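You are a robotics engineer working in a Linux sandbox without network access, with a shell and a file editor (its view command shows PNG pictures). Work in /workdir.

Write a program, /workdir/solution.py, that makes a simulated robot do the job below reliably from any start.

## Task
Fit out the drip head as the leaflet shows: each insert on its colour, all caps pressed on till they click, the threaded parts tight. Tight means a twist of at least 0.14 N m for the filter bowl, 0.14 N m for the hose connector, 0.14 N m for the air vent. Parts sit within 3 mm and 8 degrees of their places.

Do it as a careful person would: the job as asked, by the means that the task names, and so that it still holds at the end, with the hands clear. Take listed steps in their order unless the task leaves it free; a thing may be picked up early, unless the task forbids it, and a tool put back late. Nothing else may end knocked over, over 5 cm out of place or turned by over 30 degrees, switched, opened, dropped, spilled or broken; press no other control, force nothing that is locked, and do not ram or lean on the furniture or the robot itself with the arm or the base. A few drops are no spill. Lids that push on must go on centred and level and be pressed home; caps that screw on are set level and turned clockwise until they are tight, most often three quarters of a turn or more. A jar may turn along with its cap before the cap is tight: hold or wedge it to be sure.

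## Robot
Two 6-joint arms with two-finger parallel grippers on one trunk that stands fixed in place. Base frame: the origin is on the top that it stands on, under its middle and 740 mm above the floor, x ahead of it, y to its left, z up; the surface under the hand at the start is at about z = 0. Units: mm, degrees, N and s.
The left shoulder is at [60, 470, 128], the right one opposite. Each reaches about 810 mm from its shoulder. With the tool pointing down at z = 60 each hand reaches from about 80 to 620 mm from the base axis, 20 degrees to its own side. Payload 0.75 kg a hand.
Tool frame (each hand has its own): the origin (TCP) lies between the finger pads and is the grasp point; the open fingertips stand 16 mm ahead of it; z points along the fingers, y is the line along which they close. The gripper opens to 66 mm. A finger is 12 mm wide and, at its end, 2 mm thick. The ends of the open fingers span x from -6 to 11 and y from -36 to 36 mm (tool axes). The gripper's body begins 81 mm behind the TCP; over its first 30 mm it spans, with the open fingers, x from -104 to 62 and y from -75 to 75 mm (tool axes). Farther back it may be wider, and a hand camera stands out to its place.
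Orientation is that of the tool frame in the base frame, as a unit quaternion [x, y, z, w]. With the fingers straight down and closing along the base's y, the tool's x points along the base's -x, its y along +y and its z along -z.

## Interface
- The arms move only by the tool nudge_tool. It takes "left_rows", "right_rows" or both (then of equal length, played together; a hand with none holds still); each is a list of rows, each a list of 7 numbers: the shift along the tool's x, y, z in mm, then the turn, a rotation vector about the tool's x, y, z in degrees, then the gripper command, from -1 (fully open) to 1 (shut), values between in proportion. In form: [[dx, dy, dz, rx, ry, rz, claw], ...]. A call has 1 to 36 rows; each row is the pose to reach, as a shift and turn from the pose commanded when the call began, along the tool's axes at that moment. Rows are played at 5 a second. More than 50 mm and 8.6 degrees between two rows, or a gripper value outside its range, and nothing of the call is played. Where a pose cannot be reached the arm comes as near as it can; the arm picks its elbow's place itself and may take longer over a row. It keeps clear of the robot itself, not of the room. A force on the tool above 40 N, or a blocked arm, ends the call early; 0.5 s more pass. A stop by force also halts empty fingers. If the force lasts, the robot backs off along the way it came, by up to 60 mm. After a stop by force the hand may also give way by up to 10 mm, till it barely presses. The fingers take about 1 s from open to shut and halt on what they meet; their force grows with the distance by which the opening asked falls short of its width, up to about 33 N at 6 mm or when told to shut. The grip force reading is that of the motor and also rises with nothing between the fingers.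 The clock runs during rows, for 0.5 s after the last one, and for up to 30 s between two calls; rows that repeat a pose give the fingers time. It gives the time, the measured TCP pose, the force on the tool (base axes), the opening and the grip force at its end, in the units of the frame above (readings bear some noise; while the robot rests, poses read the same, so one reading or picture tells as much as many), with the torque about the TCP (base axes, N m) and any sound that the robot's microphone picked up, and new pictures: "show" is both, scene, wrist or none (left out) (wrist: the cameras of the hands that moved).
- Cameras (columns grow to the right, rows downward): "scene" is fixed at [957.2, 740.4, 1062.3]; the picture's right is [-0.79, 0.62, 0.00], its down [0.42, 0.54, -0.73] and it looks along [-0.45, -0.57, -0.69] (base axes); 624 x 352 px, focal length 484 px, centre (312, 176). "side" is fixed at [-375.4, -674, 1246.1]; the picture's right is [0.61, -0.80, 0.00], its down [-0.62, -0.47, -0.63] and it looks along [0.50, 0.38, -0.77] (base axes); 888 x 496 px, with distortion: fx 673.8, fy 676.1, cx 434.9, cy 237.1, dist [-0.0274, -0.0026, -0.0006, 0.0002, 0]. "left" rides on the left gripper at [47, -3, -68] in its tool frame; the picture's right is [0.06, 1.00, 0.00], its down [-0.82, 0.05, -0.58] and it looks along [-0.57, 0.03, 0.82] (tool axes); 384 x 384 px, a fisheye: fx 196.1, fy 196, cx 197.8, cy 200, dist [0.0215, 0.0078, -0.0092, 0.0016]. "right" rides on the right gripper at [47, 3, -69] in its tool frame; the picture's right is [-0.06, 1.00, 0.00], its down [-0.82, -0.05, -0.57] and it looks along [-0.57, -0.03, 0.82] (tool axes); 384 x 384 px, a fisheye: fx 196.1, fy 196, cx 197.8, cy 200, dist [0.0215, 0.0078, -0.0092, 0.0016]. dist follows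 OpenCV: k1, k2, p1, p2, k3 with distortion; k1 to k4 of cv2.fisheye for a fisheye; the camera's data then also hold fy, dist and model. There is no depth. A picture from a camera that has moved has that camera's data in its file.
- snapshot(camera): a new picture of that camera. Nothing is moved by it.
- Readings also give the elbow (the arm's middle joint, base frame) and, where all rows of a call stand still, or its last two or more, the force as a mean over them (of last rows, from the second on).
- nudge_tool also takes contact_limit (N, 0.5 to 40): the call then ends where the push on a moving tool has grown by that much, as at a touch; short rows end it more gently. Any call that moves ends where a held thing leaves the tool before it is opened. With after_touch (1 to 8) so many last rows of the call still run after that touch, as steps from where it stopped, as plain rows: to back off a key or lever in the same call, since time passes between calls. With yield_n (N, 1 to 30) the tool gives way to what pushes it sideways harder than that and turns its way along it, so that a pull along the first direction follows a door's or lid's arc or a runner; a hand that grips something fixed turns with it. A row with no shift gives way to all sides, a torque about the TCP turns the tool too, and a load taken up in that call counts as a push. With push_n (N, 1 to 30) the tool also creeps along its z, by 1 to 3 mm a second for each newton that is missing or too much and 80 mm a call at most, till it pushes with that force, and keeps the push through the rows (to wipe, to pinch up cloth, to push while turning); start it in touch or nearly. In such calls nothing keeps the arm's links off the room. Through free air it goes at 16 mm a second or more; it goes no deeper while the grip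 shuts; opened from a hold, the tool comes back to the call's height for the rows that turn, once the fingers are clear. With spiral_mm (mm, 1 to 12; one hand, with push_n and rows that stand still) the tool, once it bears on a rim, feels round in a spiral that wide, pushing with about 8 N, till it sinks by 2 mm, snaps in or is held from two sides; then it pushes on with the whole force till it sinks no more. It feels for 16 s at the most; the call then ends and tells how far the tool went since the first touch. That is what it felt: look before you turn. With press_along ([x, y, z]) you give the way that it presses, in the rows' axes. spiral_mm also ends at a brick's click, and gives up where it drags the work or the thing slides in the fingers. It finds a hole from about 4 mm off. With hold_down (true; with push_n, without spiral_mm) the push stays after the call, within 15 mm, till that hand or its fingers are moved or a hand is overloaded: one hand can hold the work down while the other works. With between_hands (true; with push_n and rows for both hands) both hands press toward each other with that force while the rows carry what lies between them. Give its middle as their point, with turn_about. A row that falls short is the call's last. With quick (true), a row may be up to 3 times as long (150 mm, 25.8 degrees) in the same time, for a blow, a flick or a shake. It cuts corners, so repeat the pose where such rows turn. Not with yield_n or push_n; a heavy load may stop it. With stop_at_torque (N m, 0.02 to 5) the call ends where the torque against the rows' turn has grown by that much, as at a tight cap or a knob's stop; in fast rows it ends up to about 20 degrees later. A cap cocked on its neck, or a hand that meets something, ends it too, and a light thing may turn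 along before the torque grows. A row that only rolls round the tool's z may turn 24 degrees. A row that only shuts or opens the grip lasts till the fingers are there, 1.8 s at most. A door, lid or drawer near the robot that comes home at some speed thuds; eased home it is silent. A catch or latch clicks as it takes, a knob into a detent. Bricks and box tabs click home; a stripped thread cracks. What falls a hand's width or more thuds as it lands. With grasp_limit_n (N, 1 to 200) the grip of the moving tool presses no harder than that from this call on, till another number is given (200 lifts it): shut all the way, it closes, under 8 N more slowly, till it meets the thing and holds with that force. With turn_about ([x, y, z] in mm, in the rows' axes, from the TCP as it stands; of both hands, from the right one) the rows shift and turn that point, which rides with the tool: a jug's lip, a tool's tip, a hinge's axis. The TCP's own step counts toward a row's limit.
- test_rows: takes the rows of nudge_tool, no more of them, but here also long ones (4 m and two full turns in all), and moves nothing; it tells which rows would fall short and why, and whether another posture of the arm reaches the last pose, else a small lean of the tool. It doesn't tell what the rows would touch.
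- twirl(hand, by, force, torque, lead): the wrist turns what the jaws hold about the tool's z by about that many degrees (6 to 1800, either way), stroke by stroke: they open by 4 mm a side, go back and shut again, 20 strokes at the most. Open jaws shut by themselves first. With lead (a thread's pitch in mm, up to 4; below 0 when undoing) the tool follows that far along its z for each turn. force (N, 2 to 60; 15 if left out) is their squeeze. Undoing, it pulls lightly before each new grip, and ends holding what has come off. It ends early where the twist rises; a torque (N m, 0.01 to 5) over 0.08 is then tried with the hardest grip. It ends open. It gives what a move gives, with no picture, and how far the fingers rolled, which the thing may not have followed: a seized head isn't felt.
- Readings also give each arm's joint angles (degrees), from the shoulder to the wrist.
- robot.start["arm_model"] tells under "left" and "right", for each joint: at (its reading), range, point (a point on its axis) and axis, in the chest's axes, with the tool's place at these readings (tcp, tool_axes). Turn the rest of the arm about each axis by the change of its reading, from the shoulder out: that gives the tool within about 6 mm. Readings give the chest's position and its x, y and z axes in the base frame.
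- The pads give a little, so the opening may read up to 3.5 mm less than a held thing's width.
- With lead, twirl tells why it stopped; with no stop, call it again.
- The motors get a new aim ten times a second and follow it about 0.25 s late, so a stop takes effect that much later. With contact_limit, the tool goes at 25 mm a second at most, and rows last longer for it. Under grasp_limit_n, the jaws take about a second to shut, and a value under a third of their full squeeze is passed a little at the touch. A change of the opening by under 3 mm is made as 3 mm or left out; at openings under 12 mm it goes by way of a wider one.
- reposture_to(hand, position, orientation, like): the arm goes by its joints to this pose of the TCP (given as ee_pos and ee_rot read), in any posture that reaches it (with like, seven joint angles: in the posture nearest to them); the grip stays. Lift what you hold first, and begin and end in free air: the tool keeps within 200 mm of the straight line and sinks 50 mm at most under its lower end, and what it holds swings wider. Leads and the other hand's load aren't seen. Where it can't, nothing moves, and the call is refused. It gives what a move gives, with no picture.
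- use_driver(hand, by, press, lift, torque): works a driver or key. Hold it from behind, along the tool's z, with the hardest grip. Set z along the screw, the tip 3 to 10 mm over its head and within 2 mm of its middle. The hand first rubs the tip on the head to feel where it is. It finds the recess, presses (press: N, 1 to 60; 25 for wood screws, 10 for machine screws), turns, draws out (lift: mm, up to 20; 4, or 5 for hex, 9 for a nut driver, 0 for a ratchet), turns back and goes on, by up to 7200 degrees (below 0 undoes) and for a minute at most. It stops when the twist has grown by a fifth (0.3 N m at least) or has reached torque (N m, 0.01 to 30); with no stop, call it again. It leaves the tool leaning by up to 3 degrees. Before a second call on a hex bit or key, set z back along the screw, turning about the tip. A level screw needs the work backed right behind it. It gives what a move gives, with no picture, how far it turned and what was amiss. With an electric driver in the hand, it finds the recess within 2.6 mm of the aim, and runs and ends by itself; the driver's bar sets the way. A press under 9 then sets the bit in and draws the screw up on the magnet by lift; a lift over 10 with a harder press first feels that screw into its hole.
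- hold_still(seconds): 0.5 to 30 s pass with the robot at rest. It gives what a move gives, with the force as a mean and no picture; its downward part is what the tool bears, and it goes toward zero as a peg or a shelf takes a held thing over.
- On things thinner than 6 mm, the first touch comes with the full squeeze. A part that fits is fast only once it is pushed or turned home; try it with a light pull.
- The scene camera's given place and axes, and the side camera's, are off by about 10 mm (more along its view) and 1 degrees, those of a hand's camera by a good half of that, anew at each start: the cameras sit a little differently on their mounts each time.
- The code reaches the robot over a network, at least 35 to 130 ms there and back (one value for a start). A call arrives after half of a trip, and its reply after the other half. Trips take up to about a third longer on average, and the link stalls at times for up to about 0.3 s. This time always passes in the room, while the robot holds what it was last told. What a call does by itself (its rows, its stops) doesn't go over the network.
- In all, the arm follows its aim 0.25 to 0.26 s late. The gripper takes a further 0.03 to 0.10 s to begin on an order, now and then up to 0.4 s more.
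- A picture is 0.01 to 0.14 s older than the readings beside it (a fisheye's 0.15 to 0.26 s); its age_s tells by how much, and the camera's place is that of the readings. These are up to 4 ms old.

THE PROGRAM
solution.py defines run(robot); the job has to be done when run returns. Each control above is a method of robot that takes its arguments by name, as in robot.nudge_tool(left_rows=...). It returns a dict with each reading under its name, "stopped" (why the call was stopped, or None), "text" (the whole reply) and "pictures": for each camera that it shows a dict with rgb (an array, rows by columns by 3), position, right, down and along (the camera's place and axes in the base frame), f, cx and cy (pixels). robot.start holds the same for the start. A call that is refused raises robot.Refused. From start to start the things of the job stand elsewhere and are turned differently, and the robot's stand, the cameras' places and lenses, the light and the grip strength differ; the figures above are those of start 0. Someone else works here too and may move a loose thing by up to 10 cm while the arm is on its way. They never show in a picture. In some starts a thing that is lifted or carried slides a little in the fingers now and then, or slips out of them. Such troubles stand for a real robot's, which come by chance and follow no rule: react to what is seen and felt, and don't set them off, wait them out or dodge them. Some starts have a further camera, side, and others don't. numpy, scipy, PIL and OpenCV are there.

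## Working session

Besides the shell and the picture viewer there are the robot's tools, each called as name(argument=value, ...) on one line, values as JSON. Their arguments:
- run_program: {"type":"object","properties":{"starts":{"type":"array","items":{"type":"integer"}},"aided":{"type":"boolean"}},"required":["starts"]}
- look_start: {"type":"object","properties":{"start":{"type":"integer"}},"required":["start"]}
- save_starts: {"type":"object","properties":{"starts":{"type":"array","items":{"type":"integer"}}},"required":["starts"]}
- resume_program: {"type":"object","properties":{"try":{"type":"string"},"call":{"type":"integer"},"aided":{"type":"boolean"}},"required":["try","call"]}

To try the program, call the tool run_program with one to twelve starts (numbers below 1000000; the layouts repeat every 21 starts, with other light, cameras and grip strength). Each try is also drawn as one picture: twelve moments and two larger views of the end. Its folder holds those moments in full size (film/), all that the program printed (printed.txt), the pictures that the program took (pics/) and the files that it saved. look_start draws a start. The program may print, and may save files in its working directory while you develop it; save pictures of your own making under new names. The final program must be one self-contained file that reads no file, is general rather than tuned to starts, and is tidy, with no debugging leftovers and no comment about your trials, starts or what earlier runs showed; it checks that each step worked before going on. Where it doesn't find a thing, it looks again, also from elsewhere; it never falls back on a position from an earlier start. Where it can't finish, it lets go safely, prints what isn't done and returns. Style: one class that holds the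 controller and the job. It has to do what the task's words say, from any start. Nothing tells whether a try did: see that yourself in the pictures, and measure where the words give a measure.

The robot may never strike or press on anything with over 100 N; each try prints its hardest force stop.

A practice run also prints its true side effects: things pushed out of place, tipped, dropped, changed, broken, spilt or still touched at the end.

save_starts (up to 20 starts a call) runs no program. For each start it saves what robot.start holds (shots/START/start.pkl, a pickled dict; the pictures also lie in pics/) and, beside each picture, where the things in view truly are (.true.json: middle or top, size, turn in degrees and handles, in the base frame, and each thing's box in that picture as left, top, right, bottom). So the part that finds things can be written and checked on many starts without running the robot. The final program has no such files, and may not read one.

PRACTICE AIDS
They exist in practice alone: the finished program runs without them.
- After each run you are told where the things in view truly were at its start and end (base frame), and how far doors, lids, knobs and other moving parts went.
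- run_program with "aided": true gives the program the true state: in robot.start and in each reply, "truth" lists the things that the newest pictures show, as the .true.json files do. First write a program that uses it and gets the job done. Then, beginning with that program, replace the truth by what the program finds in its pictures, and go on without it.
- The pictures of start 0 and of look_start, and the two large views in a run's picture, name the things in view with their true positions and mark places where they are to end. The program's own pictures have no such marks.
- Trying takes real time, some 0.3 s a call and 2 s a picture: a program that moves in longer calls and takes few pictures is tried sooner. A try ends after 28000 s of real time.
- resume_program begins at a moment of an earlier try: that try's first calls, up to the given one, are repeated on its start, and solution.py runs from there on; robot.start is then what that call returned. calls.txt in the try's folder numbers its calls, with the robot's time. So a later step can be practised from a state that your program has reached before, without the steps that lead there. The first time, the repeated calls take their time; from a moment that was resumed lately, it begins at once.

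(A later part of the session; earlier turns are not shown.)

```bash
cd /workdir && cat src/a_head.py src/b_math.py src/c_core.py
```

```text
"""Fits out the drip head: inserts, clear caps, blanking caps, filter screen, bowl, connector and vent.

The hand cameras do all the measuring. The drip head serves as the calibration target for the arms' joint
offsets, the fingers as that for the cameras' mounts. Poses are 4 x 4 matrices; units are mm and degrees.
"""
from contextlib import suppress
from types import SimpleNamespace as Record

import cv2
import numpy as np
from scipy.optimize import least_squares
from scipy.spatial.transform import Rotation

HANDS = ("left", "right")
UP = np.array([0.0, 0.0, 1.0])

# The arms: shoulder places, link offsets, joint limits kept by the planner, and how the joints give way.
SHOULDER = {"left": np.array([60.0, 470.0, 128.0]), "right": np.array([60.0, -470.0, 128.0])}
JOINT_SIGN = {"left": np.array([-1, 1, 1, -1, 1, -1]), "right": np.ones(6)}
LINKS = np.array([[0, 0, 0], [59.55, 0, 300], [0, 0, 300], [0, 0, 0], [0, 0, 0], [0, 0, 199.8]])
JOINT_LOW = np.array([-150, -90, 26, -120, 12, -165])
JOINT_HIGH = np.array([150, 64, 151, 120, 121, 165])
ELBOW_ROOM, ELBOW_BENT = 128.0, 54.0
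JOINT_SAG = np.array([[0, 0.95, 0, 0, 0, 0], [0, 0.7, 0.33, 0, 0, 0], [0, 0.18, -0.1, 0, 0.21, 0]])
JOINT_PLAY, PLAY_PER_SAG = np.array([0.16, 0.42, 0.25, 0.13, 0.18, 0.14]), np.array([0, 0.57, 0.65, 0, 0, 0])
JOINT_STIFFNESS = np.array([80, 430, 227, 20, 37, 10]) * np.pi / 180
FULL_OPENING = 66.0

# A finger's outline as its hand's camera sees it: (from, to, samples), y counted from the half opening.
FINGER_EDGES = [((14.6, 15.18, -15.53), (8.5, 1.85, 14.5), 20),
                ((7.3, 0.25, 14.16), (2.8, 0.24, 13.57), 6),
                ((-3.0, 0.48, 8.6), (-24.1, 6.5, -50.1), 30)]
FINGER_SHADE = [[(8.5, 0.2, 15.5), (0, 0.2, 14), (-33, 9, -76), (-20, 30, -95), (20, 70, -85), (28, 70, -62),
                 (22, 31, -51)],
                [(27, 12, -42), (27, 50, -42), (32, 50, -75), (10, 12, -75)]]
PINCH = (3.5, 0.0, 12.0)

# Colours as they look once the table's wood has been balanced to WOOD.
WOOD = np.array([225.0, 172.0, 100.0])
COLOURS = {"board": (205, 150, 90), "grey": (128, 122, 116), "thread": (95, 90, 85), "dark": (60, 55, 50),
           "red": (205, 55, 45), "blue": (50, 90, 170), "yellow": (225, 185, 45), "clear": (185, 175, 150),
           "milky": (200, 190, 175),
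           "orange": (215, 100, 35), "green": (55, 135, 55), "mesh": (150, 100, 50)}

# The drip head in its own frame: origin on the table under the middle of the outlets, y toward the filter.
OUTLETS = [(x, y, colour) for x, row in ((-28, ("dark", "blue", "red", "yellow")), (28, ("yellow", "dark", "blue", "red")))
           for y, colour in zip((-75, -25, 25, 75), row)]
SOCKET, STUDS = (0, 143.2), {"connector": (-34, 208.7), "vent": (34, 208.7)}
HEAD_CYLINDERS = ([(x, y, r, z0, z1, c) for x, y, colour in OUTLETS
                   for r, z0, z1, c in ((18.5, 38, 39.1, colour), (13.3, 39.1, 46.1, "dark"), (9.7, 46.1, 55.6, "dark"))]
                  + [(*SOCKET, 27.9, 12, 38, "grey"), (*SOCKET, 20.4, 38, 48.9, "thread"), (*SOCKET, 5.8, 48.9, 66, "thread")]
                  + [(*stud, 8.8, 36.7, 50, "grey") for stud in STUDS.values()])
HEAD_BOXES = [((-59.7, -101.5, 12), (59.7, 103.4, 38)), ((-50.1, 194.1, 12), (50.1, 223.5, 36.7)),
              ((-9, 100, 16), (9, 200, 34))]

# The loose parts as stacks of cylinders (radius, from, to, colour), upright on the table.
INSERTS, THREADED = ("red", "blue", "yellow"), ("bowl", "connector", "vent")
SHAPES = {**{colour: [(5.8, 0.5, 33.4, colour)] for colour in INSERTS},
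          "cap": [(13.2, 0, 28.2, "clear"), (13.4, 28.2, 30.8, "milky"), (2.2, 30.8, 41.5, "milky")],
          "blank": [(13.5, 0, 15.3, "dark")],
          "screen": [(14.6, 0, 6.8, "red"), (13.5, 6.8, 48.4, "mesh"), (14.6, 48.4, 55.2, "red")],
          "bowl": [(27, 0, 14.5, "dark"), (23.9, 14.5, 63, "dark"), (21, 63, 66, "dark")],
          "connector": [(15.6, 0, 17, "orange"), (7.9, 17, 40, "orange"), (6.4, 40, 44, "orange")],
          "vent": [(15.5, 0, 14.5, "green"), (13.7, 14.5, 29, "green"), (10.1, 29, 37, "green"), (4, 37, 41, "green")]}

# Where each part is pinched: the height above its foot, and its width there.
GRIPS = {**{colour: (25, 12) for colour in INSERTS}, "cap": (22, 27), "blank": (9, 27), "screen": (44, 28),
         "bowl": (52, 48), "connector": (30, 16), "vent": (27, 27)}
TIGHTENING_GRIPS = {**GRIPS, "connector": (11, 31)}
REVERSIBLE = (*INSERTS, "screen")

# By how much the narrow end of a lying part dips.
DIPS = {"connector": 18.5, "vent": 7.0, "bowl": 3.5}

# Angles between the fingers and a part's axis, by how far the part is tipped when it is taken and when it is put down.
SLANTS = {(0, 0): (0, 12, 24, 36, -12, -24), (90, 0): (48, 55, 61, -42, -48), (90, 90): (90, -90, 70, -70, 110, -110),
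          (180, 90): (135, 125, 145, -135, -125, -145)}

# The threads' pitch, and the wrist's torque (N m, its own friction included) as a thread runs free, is tight and ends.
PITCH, RUNNING, TIGHT, HARD_STOP = 3.0, 0.18, 0.26, 0.36

# Heights of a part's foot on the head: where it first meets its place, and where it is home.
ENTRY = {**{colour: 56 for colour in INSERTS}, "cap": 56, "blank": 56, "screen": 66, "bowl": 53, "connector": 50, "vent": 50}
HOME = {**{colour: 38 for colour in INSERTS}, "cap": 46, "blank": 46, "screen": 38, "bowl": 38, "connector": 37, "vent": 37}

# The leaflet's steps: which part goes where.
STEPS = ([(colour, (x, y)) for x, y, colour in OUTLETS if colour in INSERTS]
         + [("cap", (x, y)) for x, y, colour in OUTLETS if colour in INSERTS]
         + [("blank", (x, y)) for x, y, colour in OUTLETS if colour not in INSERTS]
         + [("screen", SOCKET), ("bowl", SOCKET), *STUDS.items()])

# The robot's own bases and its camera post, as cylinders on the table.
STANDS = ([(*SHOULDER[hand][:2], radius, 0, top) for hand in HANDS for radius, top in ((104, 20), (62, 190))]
          + [(0, 0, 48, 0, 60), (-5, 0, 35, 0, 130), (-30, 0, 35, 0, 400)])
MAP_CORNER, MAP_CELL, MAP_SIZE = np.array([-150.0, -800.0, 0.0]), 5.0, (190, 300)

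# The part of each shape that shows a tint, where that is not all of it.
KINDS_BY_TINT = {"red": ("red", "screen"), "blue": ("blue",), "yellow": ("yellow",), "orange": ("connector",),
                 "green": ("vent",), "grey": ("cap", "blank", "bowl")}
TINTED = {"cap": [(13.4, 26, 31, "milky")], "screen": SHAPES["screen"][2:]}
BOARD = ((-72, -112, 0), (72, 232, 12))

# The wooden rack that stands loose on the table, in its own frame.
RACK_PLATE = ((-71, -47, 0), (71, 47, 10))
RACK_COLLARS = [(x, y, 11, 10, 23) for x in (-50, 0, 50) for y in (-25, 25)]
def turn(rotvec):
    """Rotation matrix of a rotation vector in degrees."""
    return Rotation.from_rotvec(rotvec, degrees=True).as_matrix()


def rotvec(matrix):
    return Rotation.from_matrix(matrix).as_rotvec(degrees=True)


def pose(position=(0, 0, 0), axes=np.eye(3)):
    position, axes = np.asarray(position, float), np.asarray(axes, float)
    out = np.zeros(np.broadcast_shapes(position.shape[:-1], axes.shape[:-2]) + (4, 4))
    out[..., :3, :3], out[..., :3, 3], out[..., 3, 3] = axes, position, 1
    return out


def step(vector):
    """The pose that a shift and a rotation vector, six numbers in all, stand for."""
    vector = np.asarray(vector, float)
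    return pose(vector[..., :3], turn(vector[..., 3:]))


def unstep(matrix):
    return np.concatenate([matrix[..., :3, 3], rotvec(matrix[..., :3, :3])], -1)


def shifted(matrix, shift):
    return pose(matrix[..., :3, 3] + shift, matrix[..., :3, :3])


def carry(matrix, points):
    return np.asarray(points, float) @ matrix[:3, :3].T + matrix[:3, 3]


def unit(vectors):
    return vectors / (np.linalg.norm(vectors, axis=-1, keepdims=True) + 1e-9)


def angle_between(a, b):
    return np.degrees(np.arccos(np.clip(np.sum(unit(a) * unit(b), -1), -1, 1)))


def axis_turn(axis, degrees):
    """Rotation matrices about y (axis 1) or z (axis 2)."""
    c, s = np.cos(np.radians(degrees)), np.sin(np.radians(degrees))
    i, j = (axis + 1) % 3, (axis + 2) % 3
    out = np.zeros(np.shape(degrees) + (3, 3))
    out[..., axis, axis], out[..., i, i], out[..., j, j], out[..., j, i], out[..., i, j] = 1, c, c, s, -s
    return out


def forward(hand, joints):
    """Tool poses at these joint angles."""
    position, axes = SHOULDER[hand], np.eye(3)
    for k, axis in enumerate((2, 1, 1, 2, 1, 2)):
        axes = axes @ axis_turn(axis, joints[..., k])
        position = position + axes @ LINKS[k]
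    return pose(position, axes)


def tool_rates(hand, joints, point=(0, 0, 0)):
    """How far a point of the tool moves for a degree of each joint."""
    places = forward(hand, joints + np.vstack([np.zeros(6), 0.01 * np.eye(6)]))[:, :3] @ (*point, 1)
    return (places[1:] - places[0]) / 0.01


def inverse(hand, tool):
    """Elbow-up joint angles for these tool poses; out of reach, the arm comes out straight."""
    axes = tool[..., :3, :3]
    wrist = tool[..., :3, 3] - LINKS[5, 2] * axes[..., 2] - SHOULDER[hand]
    upper, fore, crank = np.linalg.norm(LINKS[1]), LINKS[2, 2], np.arctan2(LINKS[1, 0], LINKS[1, 2])
    bend = np.arccos(np.clip((np.sum(wrist ** 2, -1) - upper ** 2 - fore ** 2) / (2 * upper * fore), -1, 1))
    lean = (np.arctan2(np.hypot(wrist[..., 0], wrist[..., 1]), wrist[..., 2])
            - np.arctan2(fore * np.sin(bend), upper + fore * np.cos(bend)))
    waist = np.arctan2(wrist[..., 1], wrist[..., 0])
    rest = np.swapaxes(axis_turn(2, np.degrees(waist)) @ axis_turn(1, np.degrees(lean + bend)), -1, -2) @ axes
    return np.degrees(np.stack([waist, lean - crank, bend + crank, np.arctan2(rest[..., 1, 2], rest[..., 0, 2]),
                                np.arccos(np.clip(rest[..., 2, 2], -1, 1)),
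                                np.arctan2(rest[..., 2, 1], -rest[..., 2, 0])], -1))


def slack(joints):
    """How far each joint sags from its aim under the arm's weight, and the half width of its friction play."""
    sag = np.sin(np.radians(np.cumsum(joints[[1, 2, 4]]) + (11.2, 0, 0))) @ JOINT_SAG
    return sag, JOINT_PLAY + PLAY_PER_SAG * np.abs(sag)


def joint_margin(hand, tool):
    """Degrees to the nearest joint limit, or to where the elbow leans too far out to the robot's side."""
    joints = inverse(hand, tool)
    lean = LINKS[1, 2] * np.prod(np.sin(np.radians(joints[..., :2])), -1) * np.sign(SHOULDER[hand][1])
    return np.minimum(np.minimum(joints - JOINT_LOW, JOINT_HIGH - joints).min(-1), (ELBOW_ROOM - lean) / 3)


def stretch(hand, tool):
    """By how many degrees the elbow is straighter than is good: its friction then reads as a large force on the tool."""
    return np.maximum(ELBOW_BENT - inverse(hand, tool)[..., 2], 0)


def hand_axes(heading, pitch=0.0):
    """Tool axes with the camera looking toward the heading, and the fingers pitched that way from straight down."""
    return axis_turn(2, heading) @ axis_turn(1, 180 - np.asarray(pitch, float))


def level_axes(direction):
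    """Axes with z up and x across this direction."""
    return axis_turn(2, np.degrees(np.arctan2(direction[1], direction[0])) + 90)


def bearing(hand, point):
    return np.degrees(np.arctan2(point[1] - SHOULDER[hand][1], point[0] - SHOULDER[hand][0]))


def project(lens, points):
    """Pixels of points given in the frame of a fisheye camera."""
    off_axis = np.hypot(points[..., 0], points[..., 1]) + 1e-9
    theta = np.arctan2(off_axis, points[..., 2])
    scale = theta * np.polyval([*lens["dist"][::-1], 1], theta ** 2) / off_axis
    return points[..., :2] * scale[..., None] * (lens["f"], lens["fy"]) + (lens["cx"], lens["cy"])


def unproject(lens, pixels):
    flat = (np.asarray(pixels, float) - (lens["cx"], lens["cy"])) / (lens["f"], lens["fy"])
    bent = np.linalg.norm(flat, axis=-1, keepdims=True) + 1e-9
    theta = bent
    for _ in range(4):
        theta = bent / np.polyval([*lens["dist"][::-1], 1], theta ** 2)
    return np.concatenate([flat / bent * np.sin(theta), np.cos(theta)], -1)


def sample(image, pixels):
    """Bilinear values of an image; zero outside it."""
    flat = np.asarray(pixels, np.float32).reshape(-1, 2)
    padded = np.pad(flat, ((0, 1024 - len(flat) % 1024), (0, 0))).reshape(-1, 1024, 2)
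    values = cv2.remap(image, padded, None, cv2.INTER_LINEAR).reshape(-1, *image.shape[2:])
    return values[:len(flat)].reshape(pixels.shape[:-1] + image.shape[2:])


def tints(image, glare):
    """Masks of the colours that matter, in a picture balanced on the table's wood; glare bleaches yellow."""
    logs = np.log(image + 8)
    warm, golden, light = logs[..., 0] - logs[..., 1], logs[..., 1] - logs[..., 2], image[..., 1]
    excess = golden - np.interp(light, (60, 170, 210, 250), (0.58, 0.51, 0.45, 0.36))
    sallow = cv2.GaussianBlur(golden - warm, (0, 0), 1)
    sallow -= np.maximum(cv2.medianBlur(np.clip(sallow * 250, 0, 255).astype(np.uint8), 71) / 250, 0.26)
    ruddy = warm > np.maximum(0.22 + 0.4 * golden, 0.4)
    found = {"red": ruddy & (golden < warm - 0.1),
             "orange": ruddy & (golden >= warm - 0.1),
             "yellow": (warm > -0.1) & (warm < 0.42) & (excess > -0.05) & (sallow > np.interp(light, (70, 200), (0.3, 0.1))),
             "green": (warm < -0.12) & (golden > 0.22),
             "blue": (golden < -0.08) & (warm < 0.1)}
    found["yellow"] |= (golden > 1.25) & (warm > 0) & (warm < 0.56)
    bleached = glare & (image[..., 2] > 1.15 * cv2.medianBlur(np.clip(image[..., 2], 0, 255).astype(np.uint8), 71))
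    found["yellow"] |= bleached & grown(found["yellow"] & grown(bleached, 3), 14)
    found["blue"] |= grown(found["blue"], 2) & (excess < -0.25) & (warm < 0.22)
    plain = ~np.any(list(found.values()), 0)
    found["grey"] = plain & ((excess < -0.16) | (light < 50))
    found["wood"] = plain & ~found["grey"]
    return found


def cast(eye, rays, cylinders, boxes=()):
    """Distance, index (-1 for none) and whether it is an end face, of the first solid that each ray meets."""
    solids = np.array([c[:5] for c in cylinders], float)
    rays = np.where(np.abs(rays) < 1e-9, 1e-9, rays)
    offset = eye[:2] - solids[:, :2]
    a, b = np.sum(rays[:, :2] ** 2, 1)[:, None], rays[:, :2] @ offset.T
    root = b * b - a * (np.sum(offset ** 2, 1) - solids[:, 2] ** 2)
    wall_in, wall_out = ((-b + s * np.sqrt(np.maximum(root, 0))) / a for s in (-1, 1))
    low, high = ((solids[:, k] - eye[2]) / rays[:, 2:] for k in (3, 4))
    enter = np.maximum(wall_in, np.minimum(low, high))
    met = (root > 0) & (enter > 0) & (enter < np.minimum(wall_out, np.maximum(low, high)))
    distances, ends = [np.where(met, enter, np.inf)], [enter > wall_in]
    for corners in boxes:
        planes = (np.array(corners)[:, None] - eye) / rays
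        enter = planes.min(0).max(1, keepdims=True)
        distances.append(np.where((enter > 0) & (enter < planes.max(0).min(1, keepdims=True)), enter, np.inf))
        ends.append(planes.min(0)[:, 2:] == enter)
    distances, rows = np.hstack(distances), np.arange(len(rays))
    first = distances.argmin(1)
    nearest = distances[rows, first]
< truncated lines 287-578 >
            sag, play = slack(joints)
            lag = np.clip(lag + change * play / 0.1, -play, play)
            torques = -force * np.degrees(tool_rates(hand, joints, PINCH)[:, 2]) / 1000
            aims.append(joints - sag + lag + torques / JOINT_STIFFNESS)
        reply = self.send(hand, forward(hand, np.array(aims + aims[-1:] * rest)), **options)
        if free and not reply["stopped"]:
            miss = np.clip(self.joints(hand) - path[-1], -1, 1)
            arm.command, arm.doubt = forward(hand, inverse(hand, arm.command) + arm.doubt * miss), max(0.3, 0.6 * arm.doubt)
        return reply

    def between(self, start, goal, stride, swing=6.5):
        """Poses along the straight way, the start left out."""
        shift, spin = goal[:3, 3] - start[:3, 3], rotvec(goal[:3, :3] @ start[:3, :3].T)
        count = int(max(1, np.ceil(np.linalg.norm(shift) / stride), np.ceil(np.linalg.norm(spin) / swing)))
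        return [pose(start[:3, 3] + k / count * shift, turn(k / count * spin) @ start[:3, :3]) for k in range(1, count + 1)]

    def go(self, hand, *goals, stride=38.0, opening=None, look=False):
        """Moves through the goals in free air; gives the view from the last one if asked to look."""
        poses = [self.tool(hand)]
        for goal in goals:
            poses += self.between(poses[-1], goal, stride)
        return self.follow(hand, poses[1:], opening, look)

    def follow(self, hand, poses, opening=None, look=False):
        """Plays poses in free air, and backs off if it meets something."""
        options = {"show": "wrist", "rest": 1} if look else {}
        poses, reached = [self.tool(hand), *poses], 1
        for _ in range(3):
            reply = self.play(hand, poses[reached:], opening, free=True, **options)
            stop = reply["stopped"] or ""
            reached = np.linalg.norm(unstep(np.linalg.inv(self.tool(hand)) @ poses), axis=1).argmin()
            if not ("left the tool" in stop and not self.arms[hand].held or "force" in stop and stretch(hand, poses[reached])):
                break
        if stop:
            if "left the tool" not in stop:
                self.play(hand, poses[max(0, reached - 2):reached + 1][::-1])
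            raise self.Setback(f"the {hand} hand was stopped: {stop}")
        if np.linalg.norm(self.tool(hand)[:3, 3] - poses[-1][:3, 3]) > 30:
            raise self.Setback(f"the {hand} hand fell short of its goal")
        if look:
            return self.view(hand, reply) if hand in reply["pictures"] else self.snap(hand)

    def sweep(self, hand, start, goal):
        """Poses along the joints' even way between two poses, without the sag of that way."""
        joints = inverse(hand, np.array([start, goal]))
        for count in range(1, 200):
            share = np.linspace(0, 1, count + 1)
            poses = forward(hand, joints[0] + share[:, None] * (joints[1] - joints[0]))
            poses[:, 2, 3] = np.maximum(poses[:, 2, 3], np.interp(share, (0, 1), (start[2, 3], goal[2, 3])))
            strides = unstep(np.linalg.inv(poses[:-1]) @ poses[1:])
            if np.linalg.norm(strides[:, :3], axis=1).max() < 36 and np.linalg.norm(strides[:, 3:], axis=1).max() < 7:
                break
        return [*poses[1:-1], goal]

    def raised(self, hand, low, height):
        """The pose above this one at the height, or as near to that as the arm reaches."""
        ladder = shifted(low, np.linspace(max(0, height - low[2, 3]), 0, 20)[:, None] * UP)
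        reached = (joint_margin(hand, ladder) > 3) & ((stretch(hand, ladder) < 6) | (ladder[:, 2, 3] < low[2, 3] + 70))
        return ladder[reached.argmax()] if reached.any() else low

    def travel(self, hand, goal, opening=None, look=False):
        """Moves up, over all things and down to the goal, drawing the arm in where the way is narrow."""
        arm, start = self.arms[hand], self.tool(hand)
        height = max([66] + [c[4] for c in self.head_solids()]) + 40 + (GRIPS[arm.held.kind][0] if arm.held else 0)
        ways = []
        if np.linalg.norm((goal - start)[:2, 3]) < 15 and np.linalg.norm(rotvec(goal[:3, :3] @ start[:3, :3].T)) < 12:
            return self.go(hand, goal, stride=20, opening=opening, look=look)
        for higher, nearer in ((0, 0), (0, 60), (60, 0), (60, 130), (130, 130)):
            above_start, above_goal = (self.raised(hand, end, height + higher) for end in (start, goal))
            over = self.sweep(hand, above_start, above_goal)
            if nearer:
                via = over[(len(over) - 1) // 2]
                via = shifted(via, nearer * unit((SHOULDER[hand] - via[:3, 3]) * (1, 1, 0)))
                if joint_margin(hand, via) < 0:
                    continue
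                over = self.sweep(hand, above_start, via) + self.sweep(hand, via, above_goal)
            up = self.between(start, above_start, 30) if above_start[2, 3] > start[2, 3] + 8 else []
            down = self.between(above_goal, goal, 25) if above_goal[2, 3] > goal[2, 3] else []
            room = self.clearance(np.array(over), arm.opening, arm.held, carried=arm.hold).min()
            ways.append((room + 3 * min(0, joint_margin(hand, np.array(over)).min()), up + over + down))
            if ways[-1][0] > 15:
                break
        return self.follow(hand, max(ways, key=lambda way: way[0])[1], opening, look)

    def roll(self, hand, degrees, swing, rest=0, **options):
        """Turns the wrist alone, clockwise as seen from behind the hand, by this swing a row."""
        count = int(np.ceil(abs(degrees) / swing))
        angles = np.r_[np.arange(1, count + 1) / count, np.ones(rest)] * degrees
        return self.send(hand, spun(self.arms[hand].command, angles), swing=24, **options)

    def grip(self, hand, opening, rest=0, **options):
        arm = self.arms[hand]
        arm.opening = float(np.clip(opening, 0, FULL_OPENING))
        return self.send(hand, np.array([arm.command] * (1 + rest)), **options)

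    # ------------------------------------------------------------------ pictures

    def snap(self, hand):
        return self.view(hand, self.call("snapshot", camera=hand))

    def view(self, hand, reply):
        """A hand camera's picture, balanced on the table's wood, with the arm's state at that time."""
        arm, lens = self.arms[hand], reply["pictures"][hand]
        image = cv2.GaussianBlur(lens["rgb"].astype(np.float32), (0, 0), 0.5)
        view = Record(hand=hand, lens=lens, image=image, joints=self.joints(hand), width=self.width(hand),
                      camera=self.tool(hand) @ arm.mount)
        view.free = view.beyond_hand = self.past_the_hand(view)
        if arm.held:
            view.free = view.free * ~grown(silhouette(view, self.tool(hand) @ arm.hold, SHAPES[arm.held.kind]), 6)
        red, green, blue = image[view.free > 0].T
        woody = (red > 1.1 * green) & (red < 1.6 * green) & (green > 1.15 * blue) & (green < 2.4 * blue) & (red > 90)
        if woody.sum() > 500:
            image *= (WOOD / np.median(image[view.free > 0][woody], 0)).astype(np.float32)
        view.tints = tints(image, lens["rgb"][..., :2].min(2) > 240)
        return view

    def past_the_hand(self, view):
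        """1 where the picture shows something other than the lens's rim or the gripper."""
        arm = self.arms[view.hand]
        shade = ((arm.rays[..., 2] < 0.47) | (arm.rays @ arm.mount[2, :3] < 0.1)).astype(np.uint8)
        for side in (-1, 1):
            for corners in FINGER_SHADE:
                rim = np.concatenate(np.linspace(corners, np.roll(corners, -1, 0), 8, endpoint=False, axis=1))
                rim = (rim + (0, view.width / 2, 0)) * (1, side, 1)
                cv2.fillPoly(shade, [project(view.lens, carry(np.linalg.inv(arm.mount), rim)).round().astype(np.int32)], 1)
        shade[[0, -1]] = shade[:, [0, -1]] = 1
        return 1 - cv2.dilate(shade, np.ones((5, 5), np.uint8)).astype(np.float32)

    # ------------------------------------------------------------------ calibration

    def measure_mount(self, view):
        """Finds where the camera sits on its hand from the outlines of the empty fingers."""
        arm = self.arms[view.hand]
        points = np.vstack([np.linspace(a, b, n) for a, b, n in FINGER_EDGES]) + (0, view.width / 2, 0)
        tangents = np.vstack([np.tile(unit(np.subtract(b, a)), (n, 1)) for a, b, n in FINGER_EDGES])
        points, tangents = np.vstack([points, points * (1, -1, 1)]), np.vstack([tangents, tangents * (-1, 1, -1)])

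        def edges(body, _=None):
            return (points, *image_normals(view.lens, body, points, tangents), np.full((len(points), 3), 60.0))

        origin = pose(arm.given_mount[:3, 3])
        guesses = np.stack(np.meshgrid(*(np.arange(-n, n + 1, 3.0) for n in (15, 12, 21))), -1).reshape(-1, 3)
        pixels = project(view.lens, (points - origin[:3, 3] - guesses[:, None]) @ arm.given_mount[:3, :3])
        across, light = 4 * edges(np.linalg.inv(arm.given_mount))[2], np.log(view.image.mean(2) + 30)
        support = np.clip(sample(light, pixels + across) - sample(light, pixels - across), -0.7, 0.7).sum(1)
        guess = shifted(arm.given_mount, guesses[support.argmax()])
        fit = track(view, np.linalg.inv(guess), edges, (6, 6, 6, 0.6, 0.6, 0.6), (6, 4, 3, 2, 2), origin)
        if fit.share < 0.5:
            return False
        arm.finger_fits.append((np.linalg.inv(fit.pose), origin, self.weights(fit.information, 0.15, 0.2)))
        if len(arm.finger_fits) == 1:
            arm.mount = arm.finger_fits[0][0]
        return True

    @staticmethod
    def weights(information, shift, swing):
        """Whitens the misses of a fitted pose, allowing for this much error of the model as well."""
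        spread = np.linalg.inv(information + 1e-4 * np.eye(6)) + np.diag([shift ** 2] * 3 + [swing ** 2] * 3)
        return np.linalg.cholesky(np.linalg.inv(spread)).T

    def head_solids(self):
        return HEAD_CYLINDERS + [c for part in self.fitted for c in placed(SHAPES[part.kind], *part.seat)]

    def head_edges(self, view, body):
        cylinders = self.head_solids()
        eye, axes = np.linalg.inv(body)[:3, 3], body[:3, :3]
        points, tangents, owners = edge_points(eye, HEAD_CYLINDERS, HEAD_BOXES[:2])
        on_box = owners >= len(HEAD_CYLINDERS)
        owners = owners + on_box * (len(cylinders) - len(HEAD_CYLINDERS))
        pixels, normals = image_normals(view.lens, body, points, tangents)
        keep = sample(view.free, pixels) > 0.99
        points, pixels, normals, owners, on_box = (a[keep] for a in (points, pixels, normals, owners, on_box))
        paints = np.array([COLOURS[c[5]] for c in cylinders] + [COLOURS["grey"]] * len(HEAD_BOXES) + [COLOURS["board"]])
        hits = [cast(eye, unproject(view.lens, pixels + s * normals) @ axes, cylinders, HEAD_BOXES) for s in (-2.2, -0.6, 0.6, 2.2)]
        colours = [paints[index] * np.where(end, 1, 0.72)[:, None] for _, index, end in hits]
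        distance = np.linalg.norm(points - eye, axis=1)
        seen = (((hits[1][1] == owners) | (hits[2][1] == owners)) & (np.minimum(hits[1][0], hits[2][0]) > distance - 7)
                & np.all([(h[1] < len(HEAD_CYLINDERS)) | (h[1] >= len(cylinders)) for h in hits], 0))
        plain = np.all(colours[0] == colours[1], 1) & np.all(colours[2] == colours[3], 1)
        contrasts = colours[3] - colours[0]
        size = np.linalg.norm(contrasts, axis=1)
        keep = seen & np.where(on_box, size > 80, plain & (size > 28))
        return points[keep], pixels[keep], normals[keep], contrasts[keep]

    def sight_head(self, view, rough=False, head=None):
        """Measures the camera's pose against the head; what the arm's model lacks becomes its local correction."""
        arm = self.arms[view.hand]
        modelled = forward(view.hand, view.joints + arm.offsets)
        body = np.linalg.inv(modelled @ arm.mount) @ (self.head if head is None else head)
        spread, reaches = ((12, 12, 12, 4, 4, 4), (10, 8, 6, 4, 3, 2, 2)) if rough else ((2, 2, 2, 0.5, 0.5, 0.5), (5, 3, 2))
        fit = track(view, body, lambda b, _: self.head_edges(view, b), spread, reaches, np.linalg.inv(body))
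        if fit.count < 50 or fit.share < 0.45:
            return None
        view.camera = self.head @ np.linalg.inv(fit.pose)
        arm.local = np.linalg.inv(modelled) @ view.camera @ np.linalg.inv(arm.mount)
        return Record(hand=view.hand, joints=view.joints, head=fit.pose, weights=self.weights(fit.information, 0.6, 0.2),
                      count=fit.count, share=fit.share)

    def calibrate(self):
        """Solves for the head's place, the joint offsets and the cameras' mounts from all sightings."""
        def unpack(x):
            return pose((x[0], x[1], 0), axis_turn(2, x[2])), dict(zip(HANDS, x[3:].reshape(2, 12)))

        def mount(hand, errors):
            given = self.arms[hand].given_mount
            return pose(given[:3, 3] + errors[6:9], turn(errors[9:]) @ given[:3, :3])

        def misses(x):
            head, errors = unpack(x)
            out = []
            for hand, arm in self.arms.items():
                out.append(errors[hand] / (1.1, 0.6, 0.6, 2.5, 2, 2.5, 6, 6, 9, 0.5, 0.5, 0.5))
                for measured, origin, weights in arm.finger_fits:
                    out.append(weights @ unstep(np.linalg.inv(origin) @ measured @ np.linalg.inv(mount(hand, errors[hand])) @ origin))
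                own = [s for s in self.sightings if s.hand == hand]
                if own:
                    cameras = forward(hand, np.array([s.joints for s in own]) + errors[hand][:6]) @ mount(hand, errors[hand])
                    gaps = unstep(np.linalg.inv(cameras) @ head @ np.linalg.inv([s.head for s in own]))
                    out.append(np.einsum("nij,nj->ni", [s.weights for s in own], gaps).ravel())
            return np.concatenate(out)

        start = [*self.head[:2, 3], rotvec(self.head[:3, :3])[2]]
        for arm in self.arms.values():
            start += [*arm.offsets, *(arm.mount - arm.given_mount)[:3, 3], *rotvec(arm.mount[:3, :3] @ arm.given_mount[:3, :3].T)]
        self.head, errors = unpack(least_squares(misses, start, loss="soft_l1", f_scale=2, max_nfev=12).x)
        for hand, arm in self.arms.items():
            arm.offsets, arm.mount, arm.local = errors[hand][:6], mount(hand, errors[hand]), np.eye(4)

    def spot_head(self, view):
        """The head's rough pose, from its pattern of coloured rings; None if it is not in view."""
        grid = level_grid(view, 39, 3.0, 150)
        maps = {c: cv2.GaussianBlur(sample(view.tints[c] * view.free, pixels_of(view, grid)), (0, 0), 2.5)
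                for c in (*INSERTS, "grey")}
        marks = ([(x, y, np.minimum(maps[c], 0.2) + 0.2 * maps[c]) for x, y, c in OUTLETS if c in INSERTS]
                 + [(0, y, np.minimum(maps["grey"], 0.2)) for y in (-50, 0, 50)])
        support, head = best_placement(grid, marks, range(0, 360, 4))
        return head if support > 1.1 else None
```

```bash
cd /workdir && sed -n 180,385p src/b_math.py
```

```text
    first = distances.argmin(1)
    nearest = distances[rows, first]
    return nearest, np.where(np.isfinite(nearest), first, -1), np.hstack(ends)[rows, first] | np.isinf(nearest)


def edge_points(eye, cylinders, boxes=(), spacing=2.5):
    """Points, tangents and owners' indices along the rims and the sides of solids as seen from the eye."""
    groups = []
    for k, (x, y, radius, z0, z1, _) in enumerate(cylinders):
        around = np.linspace(0, 2 * np.pi, max(20, int(6.3 * radius / spacing)), endpoint=False)
        spokes = np.c_[np.cos(around), np.sin(around), 0 * around]
        groups += [(radius * spokes + (x, y, z), np.cross(UP, spokes), k) for z in ((z0, z1) if z1 - z0 > 2 else (z1,))]
        graze = np.arccos(min(1, radius / np.hypot(eye[0] - x, eye[1] - y)))
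        heights = np.arange(z0 + spacing / 2, z1 - 1, spacing)[:, None] * UP
        for side in np.arctan2(eye[1] - y, eye[0] - x) + np.array([-graze, graze]):
            groups.append((heights + (x + radius * np.cos(side), y + radius * np.sin(side), 0), 0 * heights + UP, k))
    for k, corners in enumerate(boxes):
        rounding = 2.0
        inner = np.array(corners) + [[rounding], [-rounding]]
        for along, side, level in np.ndindex(2, 2, 2):
            run = np.arange(inner[0, along] + 2, inner[1, along] - 2, 1.8 * spacing)
            points, tangents = np.zeros((2, len(run), 3))
            points[:, along], points[:, 1 - along], points[:, 2] = run, inner[side, 1 - along], inner[level, 2]
            tangents[:, along] = 1
            out = unit(np.cross(points - eye, tangents))
            out *= np.sign(out[:, 1 - along] * (side - 0.5) + out[:, 2] * (level - 0.5))[:, None]
            groups.append((points + rounding * out, tangents, len(cylinders) + k))
    return (np.vstack([g[0] for g in groups]), np.vstack([g[1] for g in groups]),
            np.concatenate([np.full(len(g[0]), g[2]) for g in groups]))


def image_normals(lens, body, points, tangents):
    """Pixels of a body's edge points, and the unit normals of its edges there; the body's pose is in the camera's frame."""
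    pixels = project(lens, carry(body, points))
    along = unit(project(lens, carry(body, points + 0.1 * tangents)) - pixels)
    return pixels, along[:, ::-1] * (-1, 1)


def find_steps(image, pixels, normals, contrasts, reach):
    """Offsets along the normals, and weights, of the nearby colour steps most like the expected contrasts."""
    offsets = np.arange(-reach - 1.5, reach + 1.6, 0.5)
    size = np.linalg.norm(contrasts, axis=1)
    profiles = np.sum(sample(image, pixels[:, None] + offsets[:, None] * normals[:, None]) * unit(contrasts)[:, None], 2)
    slopes, offsets = profiles[:, 4:] - profiles[:, :-4], offsets[2:-2]
    best = (slopes * np.exp(-0.5 * (offsets / reach) ** 2))[:, 1:-1].argmax(1) + 1
    before, peak, after = (slopes[np.arange(len(best)), best + k] for k in (-1, 0, 1))
    found = (peak >= before) & (peak >= after) & (peak > np.maximum(0.2 * size, 5))
    return (offsets[best] + 0.25 * (before - after) / np.minimum(before - 2 * peak + after, -1e-6),
            found * np.clip(peak / 30, 0, 1))


def track(view, body, edges, spread, reaches, pivot=np.eye(4)):
    """Moves a body (posed in the camera's frame) till its edges lie on those of the picture.

    edges(body, reach) gives points, pixels, normals and contrasts. The spread is how far the first pose may be off, as a
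    step in the pivot frame, which is given in the body's.
    """
    prior, moved = np.diag(1 / np.asarray(spread, float) ** 2), np.zeros(6)
    before, after = body @ pivot, np.linalg.inv(pivot)
    information, share, count = np.zeros((6, 6)), 0.0, 0
    for reach in reaches:
        points, pixels, normals, contrasts = edges(before @ step(moved) @ after, reach)
        if len(points) < 8:
            return Record(pose=body, information=np.zeros((6, 6)), share=0.0, count=0, moved=0 * moved)
        offsets, strength = find_steps(view.image, pixels, normals, contrasts, reach)
        goals, points = pixels + offsets[:, None] * normals, carry(after, points)
        for _ in range(3):
            trials = before @ step(moved + np.vstack([np.zeros(6), 0.01 * np.eye(6)]))
            misses = np.array([np.sum((project(view.lens, carry(t, points)) - goals) * normals, 1) for t in trials])
            slopes = (misses[1:] - misses[0]) / 0.01
            weights = strength / (1 + (misses[0] / (reach / 4)) ** 2) / (reach / 2) ** 2
            information = (slopes * weights) @ slopes.T
            moved = moved - np.linalg.solve(information + prior, slopes @ (weights * misses[0]) + prior @ moved)
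        fitting = (strength > 0) & (np.abs(misses[0]) < 0.8)
        share, count = fitting.mean(), int(fitting.sum())
    return Record(pose=before @ step(moved) @ after, information=information, share=share, count=count, moved=moved)


def placed(shape, x=0.0, y=0.0, z=0.0):
    """A part's cylinders with its foot at this point."""
    return [(x, y, radius, z + z0, z + z1, colour) for radius, z0, z1, colour in shape]


def silhouette(view, body, shape):
    """The mask of a part that has this pose in the base frame."""
    mask, around = np.zeros(view.image.shape[:2], bool), np.linspace(0, 2 * np.pi, 16, endpoint=False)
    for radius, *ends, _ in shape:
        rims = np.vstack([np.c_[radius * np.cos(around), radius * np.sin(around), z + 0 * around] for z in ends])
        mask |= shadow(view, carry(body, rims))
    return mask


def shadow(view, points):
    """The mask of the convex body round these points."""
    corners = cv2.convexHull(pixels_of(view, points).astype(np.float32))[:, 0]
    return cv2.fillConvexPoly(np.zeros(view.image.shape[:2], np.uint8), np.round(corners * 8).astype(np.int32), 1, shift=3) > 0


def grown(mask, pixels):
    return cv2.dilate(mask.astype(np.uint8), cv2.getStructuringElement(cv2.MORPH_ELLIPSE, (2 * pixels + 1,) * 2)) > 0


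def resting(kind, spot, floor=0.0, tip=0.0, heading=0.0):
    """The pose of a part with its middle over the spot: upright, or tipped by 90 or 180 degrees toward the heading."""
    shape, axes = SHAPES[kind], axis_turn(2, heading) @ axis_turn(1, tip + DIPS.get(kind, 0) * (tip == 90))
    lowest = min(z * axes[2, 2] - radius * abs(axes[2, 0]) for radius, *ends, _ in shape for z in ends)
    return pose((*(spot[:2] - axes[:2, 2] * balance(shape)), floor - lowest), axes)


def headings(kind, spacing):
    """The ways that a lying part of this kind may point."""
    return range(0, 180 if kind in REVERSIBLE else 360, spacing)


def balance(shape):
    """How far above its foot the middle of a shape's outline lies."""
    return sum(r * (z1 * z1 - z0 * z0) for r, z0, z1, _ in shape) / sum(2 * r * (z1 - z0) for r, z0, z1, _ in shape)


def middle(part):
    return carry(part.pose, balance(SHAPES[part.kind]) * UP)


def among(part, parts):
    return any(part is other for other in parts)


def displacement(kind, old, new):
    """The least motion that takes a part from one pose to the other."""
    centre = balance(SHAPES[kind]) * UP
    axis = -new[:3, 2] if kind in REVERSIBLE and new[:3, 2] @ old[:3, 2] < 0 else new[:3, 2]
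    axes = turn(unit(np.cross(old[:3, 2], axis)) * angle_between(old[:3, 2], axis))
    return pose(carry(new, centre) - axes @ carry(old, centre), axes)


def on_level(view, pixels, height):
    """Where the rays of these pixels meet the level of that height."""
    rays = unproject(view.lens, pixels) @ view.camera[:3, :3].T
    return view.camera[:3, 3] + rays * ((height - view.camera[2, 3]) / np.minimum(rays[..., 2], -1e-3))[..., None]


def pixels_of(view, points):
    return project(view.lens, carry(np.linalg.inv(view.camera), points))


def level_grid(view, height, cell, half):
    """A square grid of points at this height under the camera."""
    grid = np.stack(np.meshgrid(*[np.arange(-half, half) * cell] * 2, [0], indexing="ij"), -1)[:, :, 0]
    return grid + (*view.camera[:2, 3], height)


def best_placement(grid, marks, headings):
    """The support for, and the pose on the table of, the pattern whose marks (x, y, map) gather most from their maps."""
    cell, best = grid[1, 0, 0] - grid[0, 0, 0], (-np.inf, None)
    for heading in headings:
        axes = axis_turn(2, heading)
        support = sum(np.roll(values, np.round(-axes[:2, :2] @ (x, y) / cell).astype(int), (0, 1)) for x, y, values in marks)
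        if support.max() > best[0]:
            best = (support.max(), pose(grid[np.unravel_index(support.argmax(), support.shape)] * (1, 1, 0), axes))
    return best


def box_gap(frame, box, points):
    """How far the points are from a box that stands on the table; negative within it."""
    local = carry(np.linalg.inv(frame), points)
    beyond = np.maximum(np.subtract((*box[0][:2], -999), local), local - box[1])
    return np.linalg.norm(np.maximum(beyond, 0), axis=-1) + np.minimum(beyond.max(-1), 0)


def spun(body, degrees):
    """The pose turned about its own z."""
    return body @ pose(np.zeros(np.shape(degrees) + (3,)), axis_turn(2, degrees))


def hand_points(opening):
    """Points on the outside of a hand, and the room that each needs round it."""
    share = np.linspace(0, 1, 12)[:, None, None] ** 1.5
    tip, root = (np.array([(x, y, z) for x in np.linspace(*xs, 4) for y in ys])
                 for xs, ys, z in (((-4, 10), (0, 2.5), 15.5), ((-33, 27), (9, 42), -76)))
    finger = ((1 - share) * tip + share * root).reshape(-1, 3) + (0, opening / 2, 0)
    rail = [(x, y, z, 10) for x in (-25, 0, 25) for y in np.linspace(-67, 67, 9) for z in (-90, -110)]
    box = [(x, y, z, 8) for x, z in ((-100, -104), (-85, -111), (-70, -118), (-107, -118)) for y in (-15, 0, 15)]
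    rest = np.array(rail + box + [(47, 0, -72, 12), (50, 0, -100, 12), (0, 0, -150, 50), (0, 0, -200, 50)])
    return np.vstack([finger, finger * (1, -1, 1), rest[:, :3]]), np.r_[np.zeros(2 * len(finger)), rest[:, 3]]


def tip_of(body):
    """0 for an upright part, 90 for one that lies, 180 for one on its head."""
    return 90 * int(round(angle_between(body[:3, 2], UP) / 90))


def nominal_hold(kind, slant, height):
    """A part's pose in the tool's frame, when pinched at this height with the fingers at this slant to its axis.

    A thin part that is taken from the side lies out toward the fingers' ends, which have to stay above the table.
    """
    axes = axis_turn(1, slant - 180)
    sine, cosine = np.abs(axes[[0, 2], 2])
    outward = max(0, 3.5 * sine + 7 * cosine + 1 - GRIPS[kind][1] / 2) * np.sign(axes[2, 0]) if sine > 0.6 else 0
    pinch = (0.5 if kind in THREADED and slant == 0 else PINCH[0], *PINCH[1:])
    return pose(pinch + axes @ (outward, 0, -height), axes)


def pinched(hold):
    """The hold as the closing fingers leave it: the part's axis in the plane midway between them."""
    return pose(hold[:3, 3] * (1, 0, 1), axis_turn(1, np.degrees(np.arctan2(hold[0, 2], hold[2, 2]))))
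```

```bash
cd /workdir && sed -n 1,92p src/c_core.py; cat src/d_survey.py
```

```text
class DripHeadJob:
    """The controller of both arms and the job that they do."""

    class Setback(Exception):
        """A step did not work out; it may be tried again."""

    def __init__(self, robot):
        self.robot = robot
        self.reading = robot.start
        self.arms = {hand: self.new_arm(hand) for hand in HANDS}
        self.head = None
        self.sightings = []
        self.fitted = []
        self.parts = []
        self.upset = set()
        self.wood_seen = np.zeros(MAP_SIZE, bool)
        self.walls = self.table = self.rack = None
        self.cells = np.stack(np.meshgrid(*map(np.arange, (*MAP_SIZE, 1)), indexing="ij"), -1)[:, :, 0] * MAP_CELL + MAP_CORNER
        self.chance = np.random.default_rng(0)
        self.clicks = 0

    def new_arm(self, hand):
        camera = self.reading["pictures"][hand]
        tool = pose(self.reading[hand + "_ee_pos"], Rotation.from_quat(self.reading[hand + "_ee_rot"]).as_matrix())
        seen = pose(camera["position"], turn(rotvec(np.array([camera["right"], camera["down"], camera["along"]]).T)))
        mount = np.linalg.inv(tool) @ seen
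        rays = unproject(camera, np.stack(np.meshgrid(*map(np.arange, camera["rgb"].shape[1::-1])), -1))
        return Record(given_mount=mount, mount=mount, offsets=np.zeros(6), local=np.eye(4),
                      command=pose(tool[:3, 3] + 3.5 * UP, tool[:3, :3]), doubt=0.8,
                      opening=FULL_OPENING, held=None, hold=None, rays=rays, finger_fits=[])

    # ------------------------------------------------------------------ motion

    def call(self, name, **arguments):
        try:
            reply = getattr(self.robot, name)(**arguments)
        except self.robot.Refused as refusal:
            raise self.Setback(f"a call was refused: {refusal}")
        if "left_ee_pos" in reply:
            self.reading = reply
        self.clicks += any(sound in str(reply.get("heard")) for sound in ("snap", "click"))
        return reply

    def joints(self, hand):
        """The joint angles as read, sharpened by the finer reading of the tool's place."""
        coarse = np.delete(np.array(self.reading[hand + "_joint angles"], float), 2) * JOINT_SIGN[hand]
        rates = tool_rates(hand, coarse)
        miss = self.reading[hand + "_ee_pos"] - forward(hand, coarse)[:3, 3]
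        return coarse + rates @ np.linalg.solve(rates.T @ rates + 3 * np.eye(3), miss)

    def width(self, hand):
        return self.reading[hand + "_gripper_width"]

    def tool(self, hand):
        """Where the tool truly is: the calibrated arm, corrected by the last look at the head."""
        arm = self.arms[hand]
        return forward(hand, self.joints(hand) + arm.offsets) @ arm.local

    def send(self, hand, aims, show="none", swing=8.3, **options):
        """Sends rows for the commanded poses, in as many calls as it takes, and keeps track of the last."""
        arm, poses = self.arms[hand], []
        claw = 1 - 2 * arm.opening / FULL_OPENING
        for start, aim in zip([arm.command, *aims], aims):
            poses += self.between(start, aim, 48, swing)
        while poses:
            batch, poses = poses[:36], poses[36:]
            rows = [[*row.tolist(), claw] for row in unstep(np.linalg.inv(arm.command) @ batch).round(4)]
            reply = self.call("nudge_tool", **{hand + "_rows": rows}, show="none" if poses else show, **options)
            arm.command = pose(batch[-1][:3, 3], turn(rotvec(batch[-1][:3, :3])))
            if reply["stopped"] or any("reach" in key for key in reply):
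                joints = self.joints(hand)
                arm.command, arm.doubt = forward(hand, joints - 0.75 * slack(joints)[0]), 0.7
                break
        return reply

    def play(self, hand, poses, opening=None, rest=0, push=0.0, free=False, **options):
        """Moves through true poses, one a row, leading each joint by its sag and its friction play.

        With push (N, one value or one a row) the joints are led further, by as much as presses straight down that hard.
        Where the tool ends in free air, its miss corrects the record of the commanded pose.
        """
        arm, now = self.arms[hand], self.joints(hand)
        if opening is not None:
            arm.opening = float(np.clip(opening, 0, FULL_OPENING))
        path = inverse(hand, np.array(poses) @ np.linalg.inv(arm.local)) - arm.offsets
        sag, play = slack(now)
        lag, aims = np.clip(inverse(hand, arm.command) + sag - now, -play, play), []
        for change, joints, force in zip(np.diff(path, axis=0, prepend=now[None]), path, np.broadcast_to(push, len(path))):
            sag, play = slack(joints)
            lag = np.clip(lag + change * play / 0.1, -play, play)
            torques = -force * np.degrees(tool_rates(hand, joints, PINCH)[:, 2]) / 1000
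            aims.append(joints - sag + lag + torques / JOINT_STIFFNESS)

    # ------------------------------------------------------------------ finding the head

    def overlook(self, hand, point, distance, swing=0.0, pitch=0.0):
        """The tool pose whose camera has this point in the middle of its free field."""
        axes = hand_axes(bearing(hand, point) + swing, pitch)
        return pose(np.asarray(point, float) - distance * axes[:, 2] - axes @ self.arms[hand].given_mount[:3, 3], axes)

    def park(self, hand):
        goal = pose((300, np.sign(SHOULDER[hand][1]) * 440, 230), hand_axes(0))
        if np.linalg.norm((self.tool(hand) - goal)[:3, 3]) > 40:
            self.travel(hand, goal)

    def find_head(self):
        """Looks over the table till the head is found, first roughly and then by its edges."""
        for hand, x, y in (("right", 320, -110), ("left", 320, 90), ("right", 300, -260), ("left", 300, 260),
                           ("right", 200, -110), ("left", 200, 110)):
            point, swing = (x, y, 39), -bearing(hand, (x, y)) / 2
            for distance in (230, 200, 180):
                view = self.look_at(hand, point, distance, swing)
                self.head = view and self.spot_head(view)
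                if self.head is None:
                    break
                centred = np.linalg.norm(self.head[:2, 3] - point[:2]) < 50
                sighting = self.sight_head(view, rough=True) if centred else None
                if sighting:
                    self.sightings.append(sighting)
                    self.calibrate()
                    return
                point = carry(self.head, (0, 0, 39))
        raise self.Setback("the drip head was not found")

    def reachable_overlook(self, hand, point, distance, swing=0.0, pitch=0.0):
        """The same, with less swing and another pitch as far as the reach calls for it."""
        goals = [self.overlook(hand, point, distance, swing * share, pitch + more) for share, mores in
                 ((1, (0, 6, -6, 12)), (0.6, (6, -6, 12, -12, 20)), (0.3, (12, 20, 28)), (0, (-12, -20, 20, 28, 36, 44)))
                 for more in mores]
        return next((goal for goal in goals if joint_margin(hand, goal) > 8 and not stretch(hand, goal)), None)

    def look_at(self, hand, point, distance, swing=0.0, pitch=0.0):
        """The view of a point from above; None if this hand can't get there safely."""
        goal = self.reachable_overlook(hand, point, distance, swing, pitch)
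        if goal is None or self.clearance(goal[None], FULL_OPENING)[0] < 10:
            return None
        try:
            self.park(HANDS[hand == "left"])
            return self.travel(hand, goal, FULL_OPENING, look=True)
        except self.Setback:
            return None

    def calibrate_arm(self, hand):
        """Sights the head from several postures."""
        side = np.sign(SHOULDER[hand][1])
        for y, distance, swing, pitch in ((10, 200, 30, 0), (40, 150, 60, 0), (0, 150, 85, 10), (30, 170, 10, 25),
                                          (50, 140, -15, 0), (30, 160, -55, 5), (60, 190, 30, -8)):
            point = carry(self.head, (0, side * y + 50 * (side > 0), 39))
            view = self.look_at(hand, point, distance, side * swing, pitch)
            if view:
                self.measure_mount(view)
                self.learn_from(view)
        if sum(s.hand == hand for s in self.sightings) < 4:
            raise self.Setback(f"the {hand} hand could not be calibrated on the drip head")

    def learn_from(self, view):
        known = sum(s.hand == view.hand for s in self.sightings)
        sighting = self.sight_head(view, rough=known < 3)
        if sighting is None and known < 3 and (spotted := self.spot_head(view)) is not None:
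            sighting = self.sight_head(view, rough=True, head=spotted)
        if sighting:
            self.sightings.append(sighting)
            self.calibrate()
```

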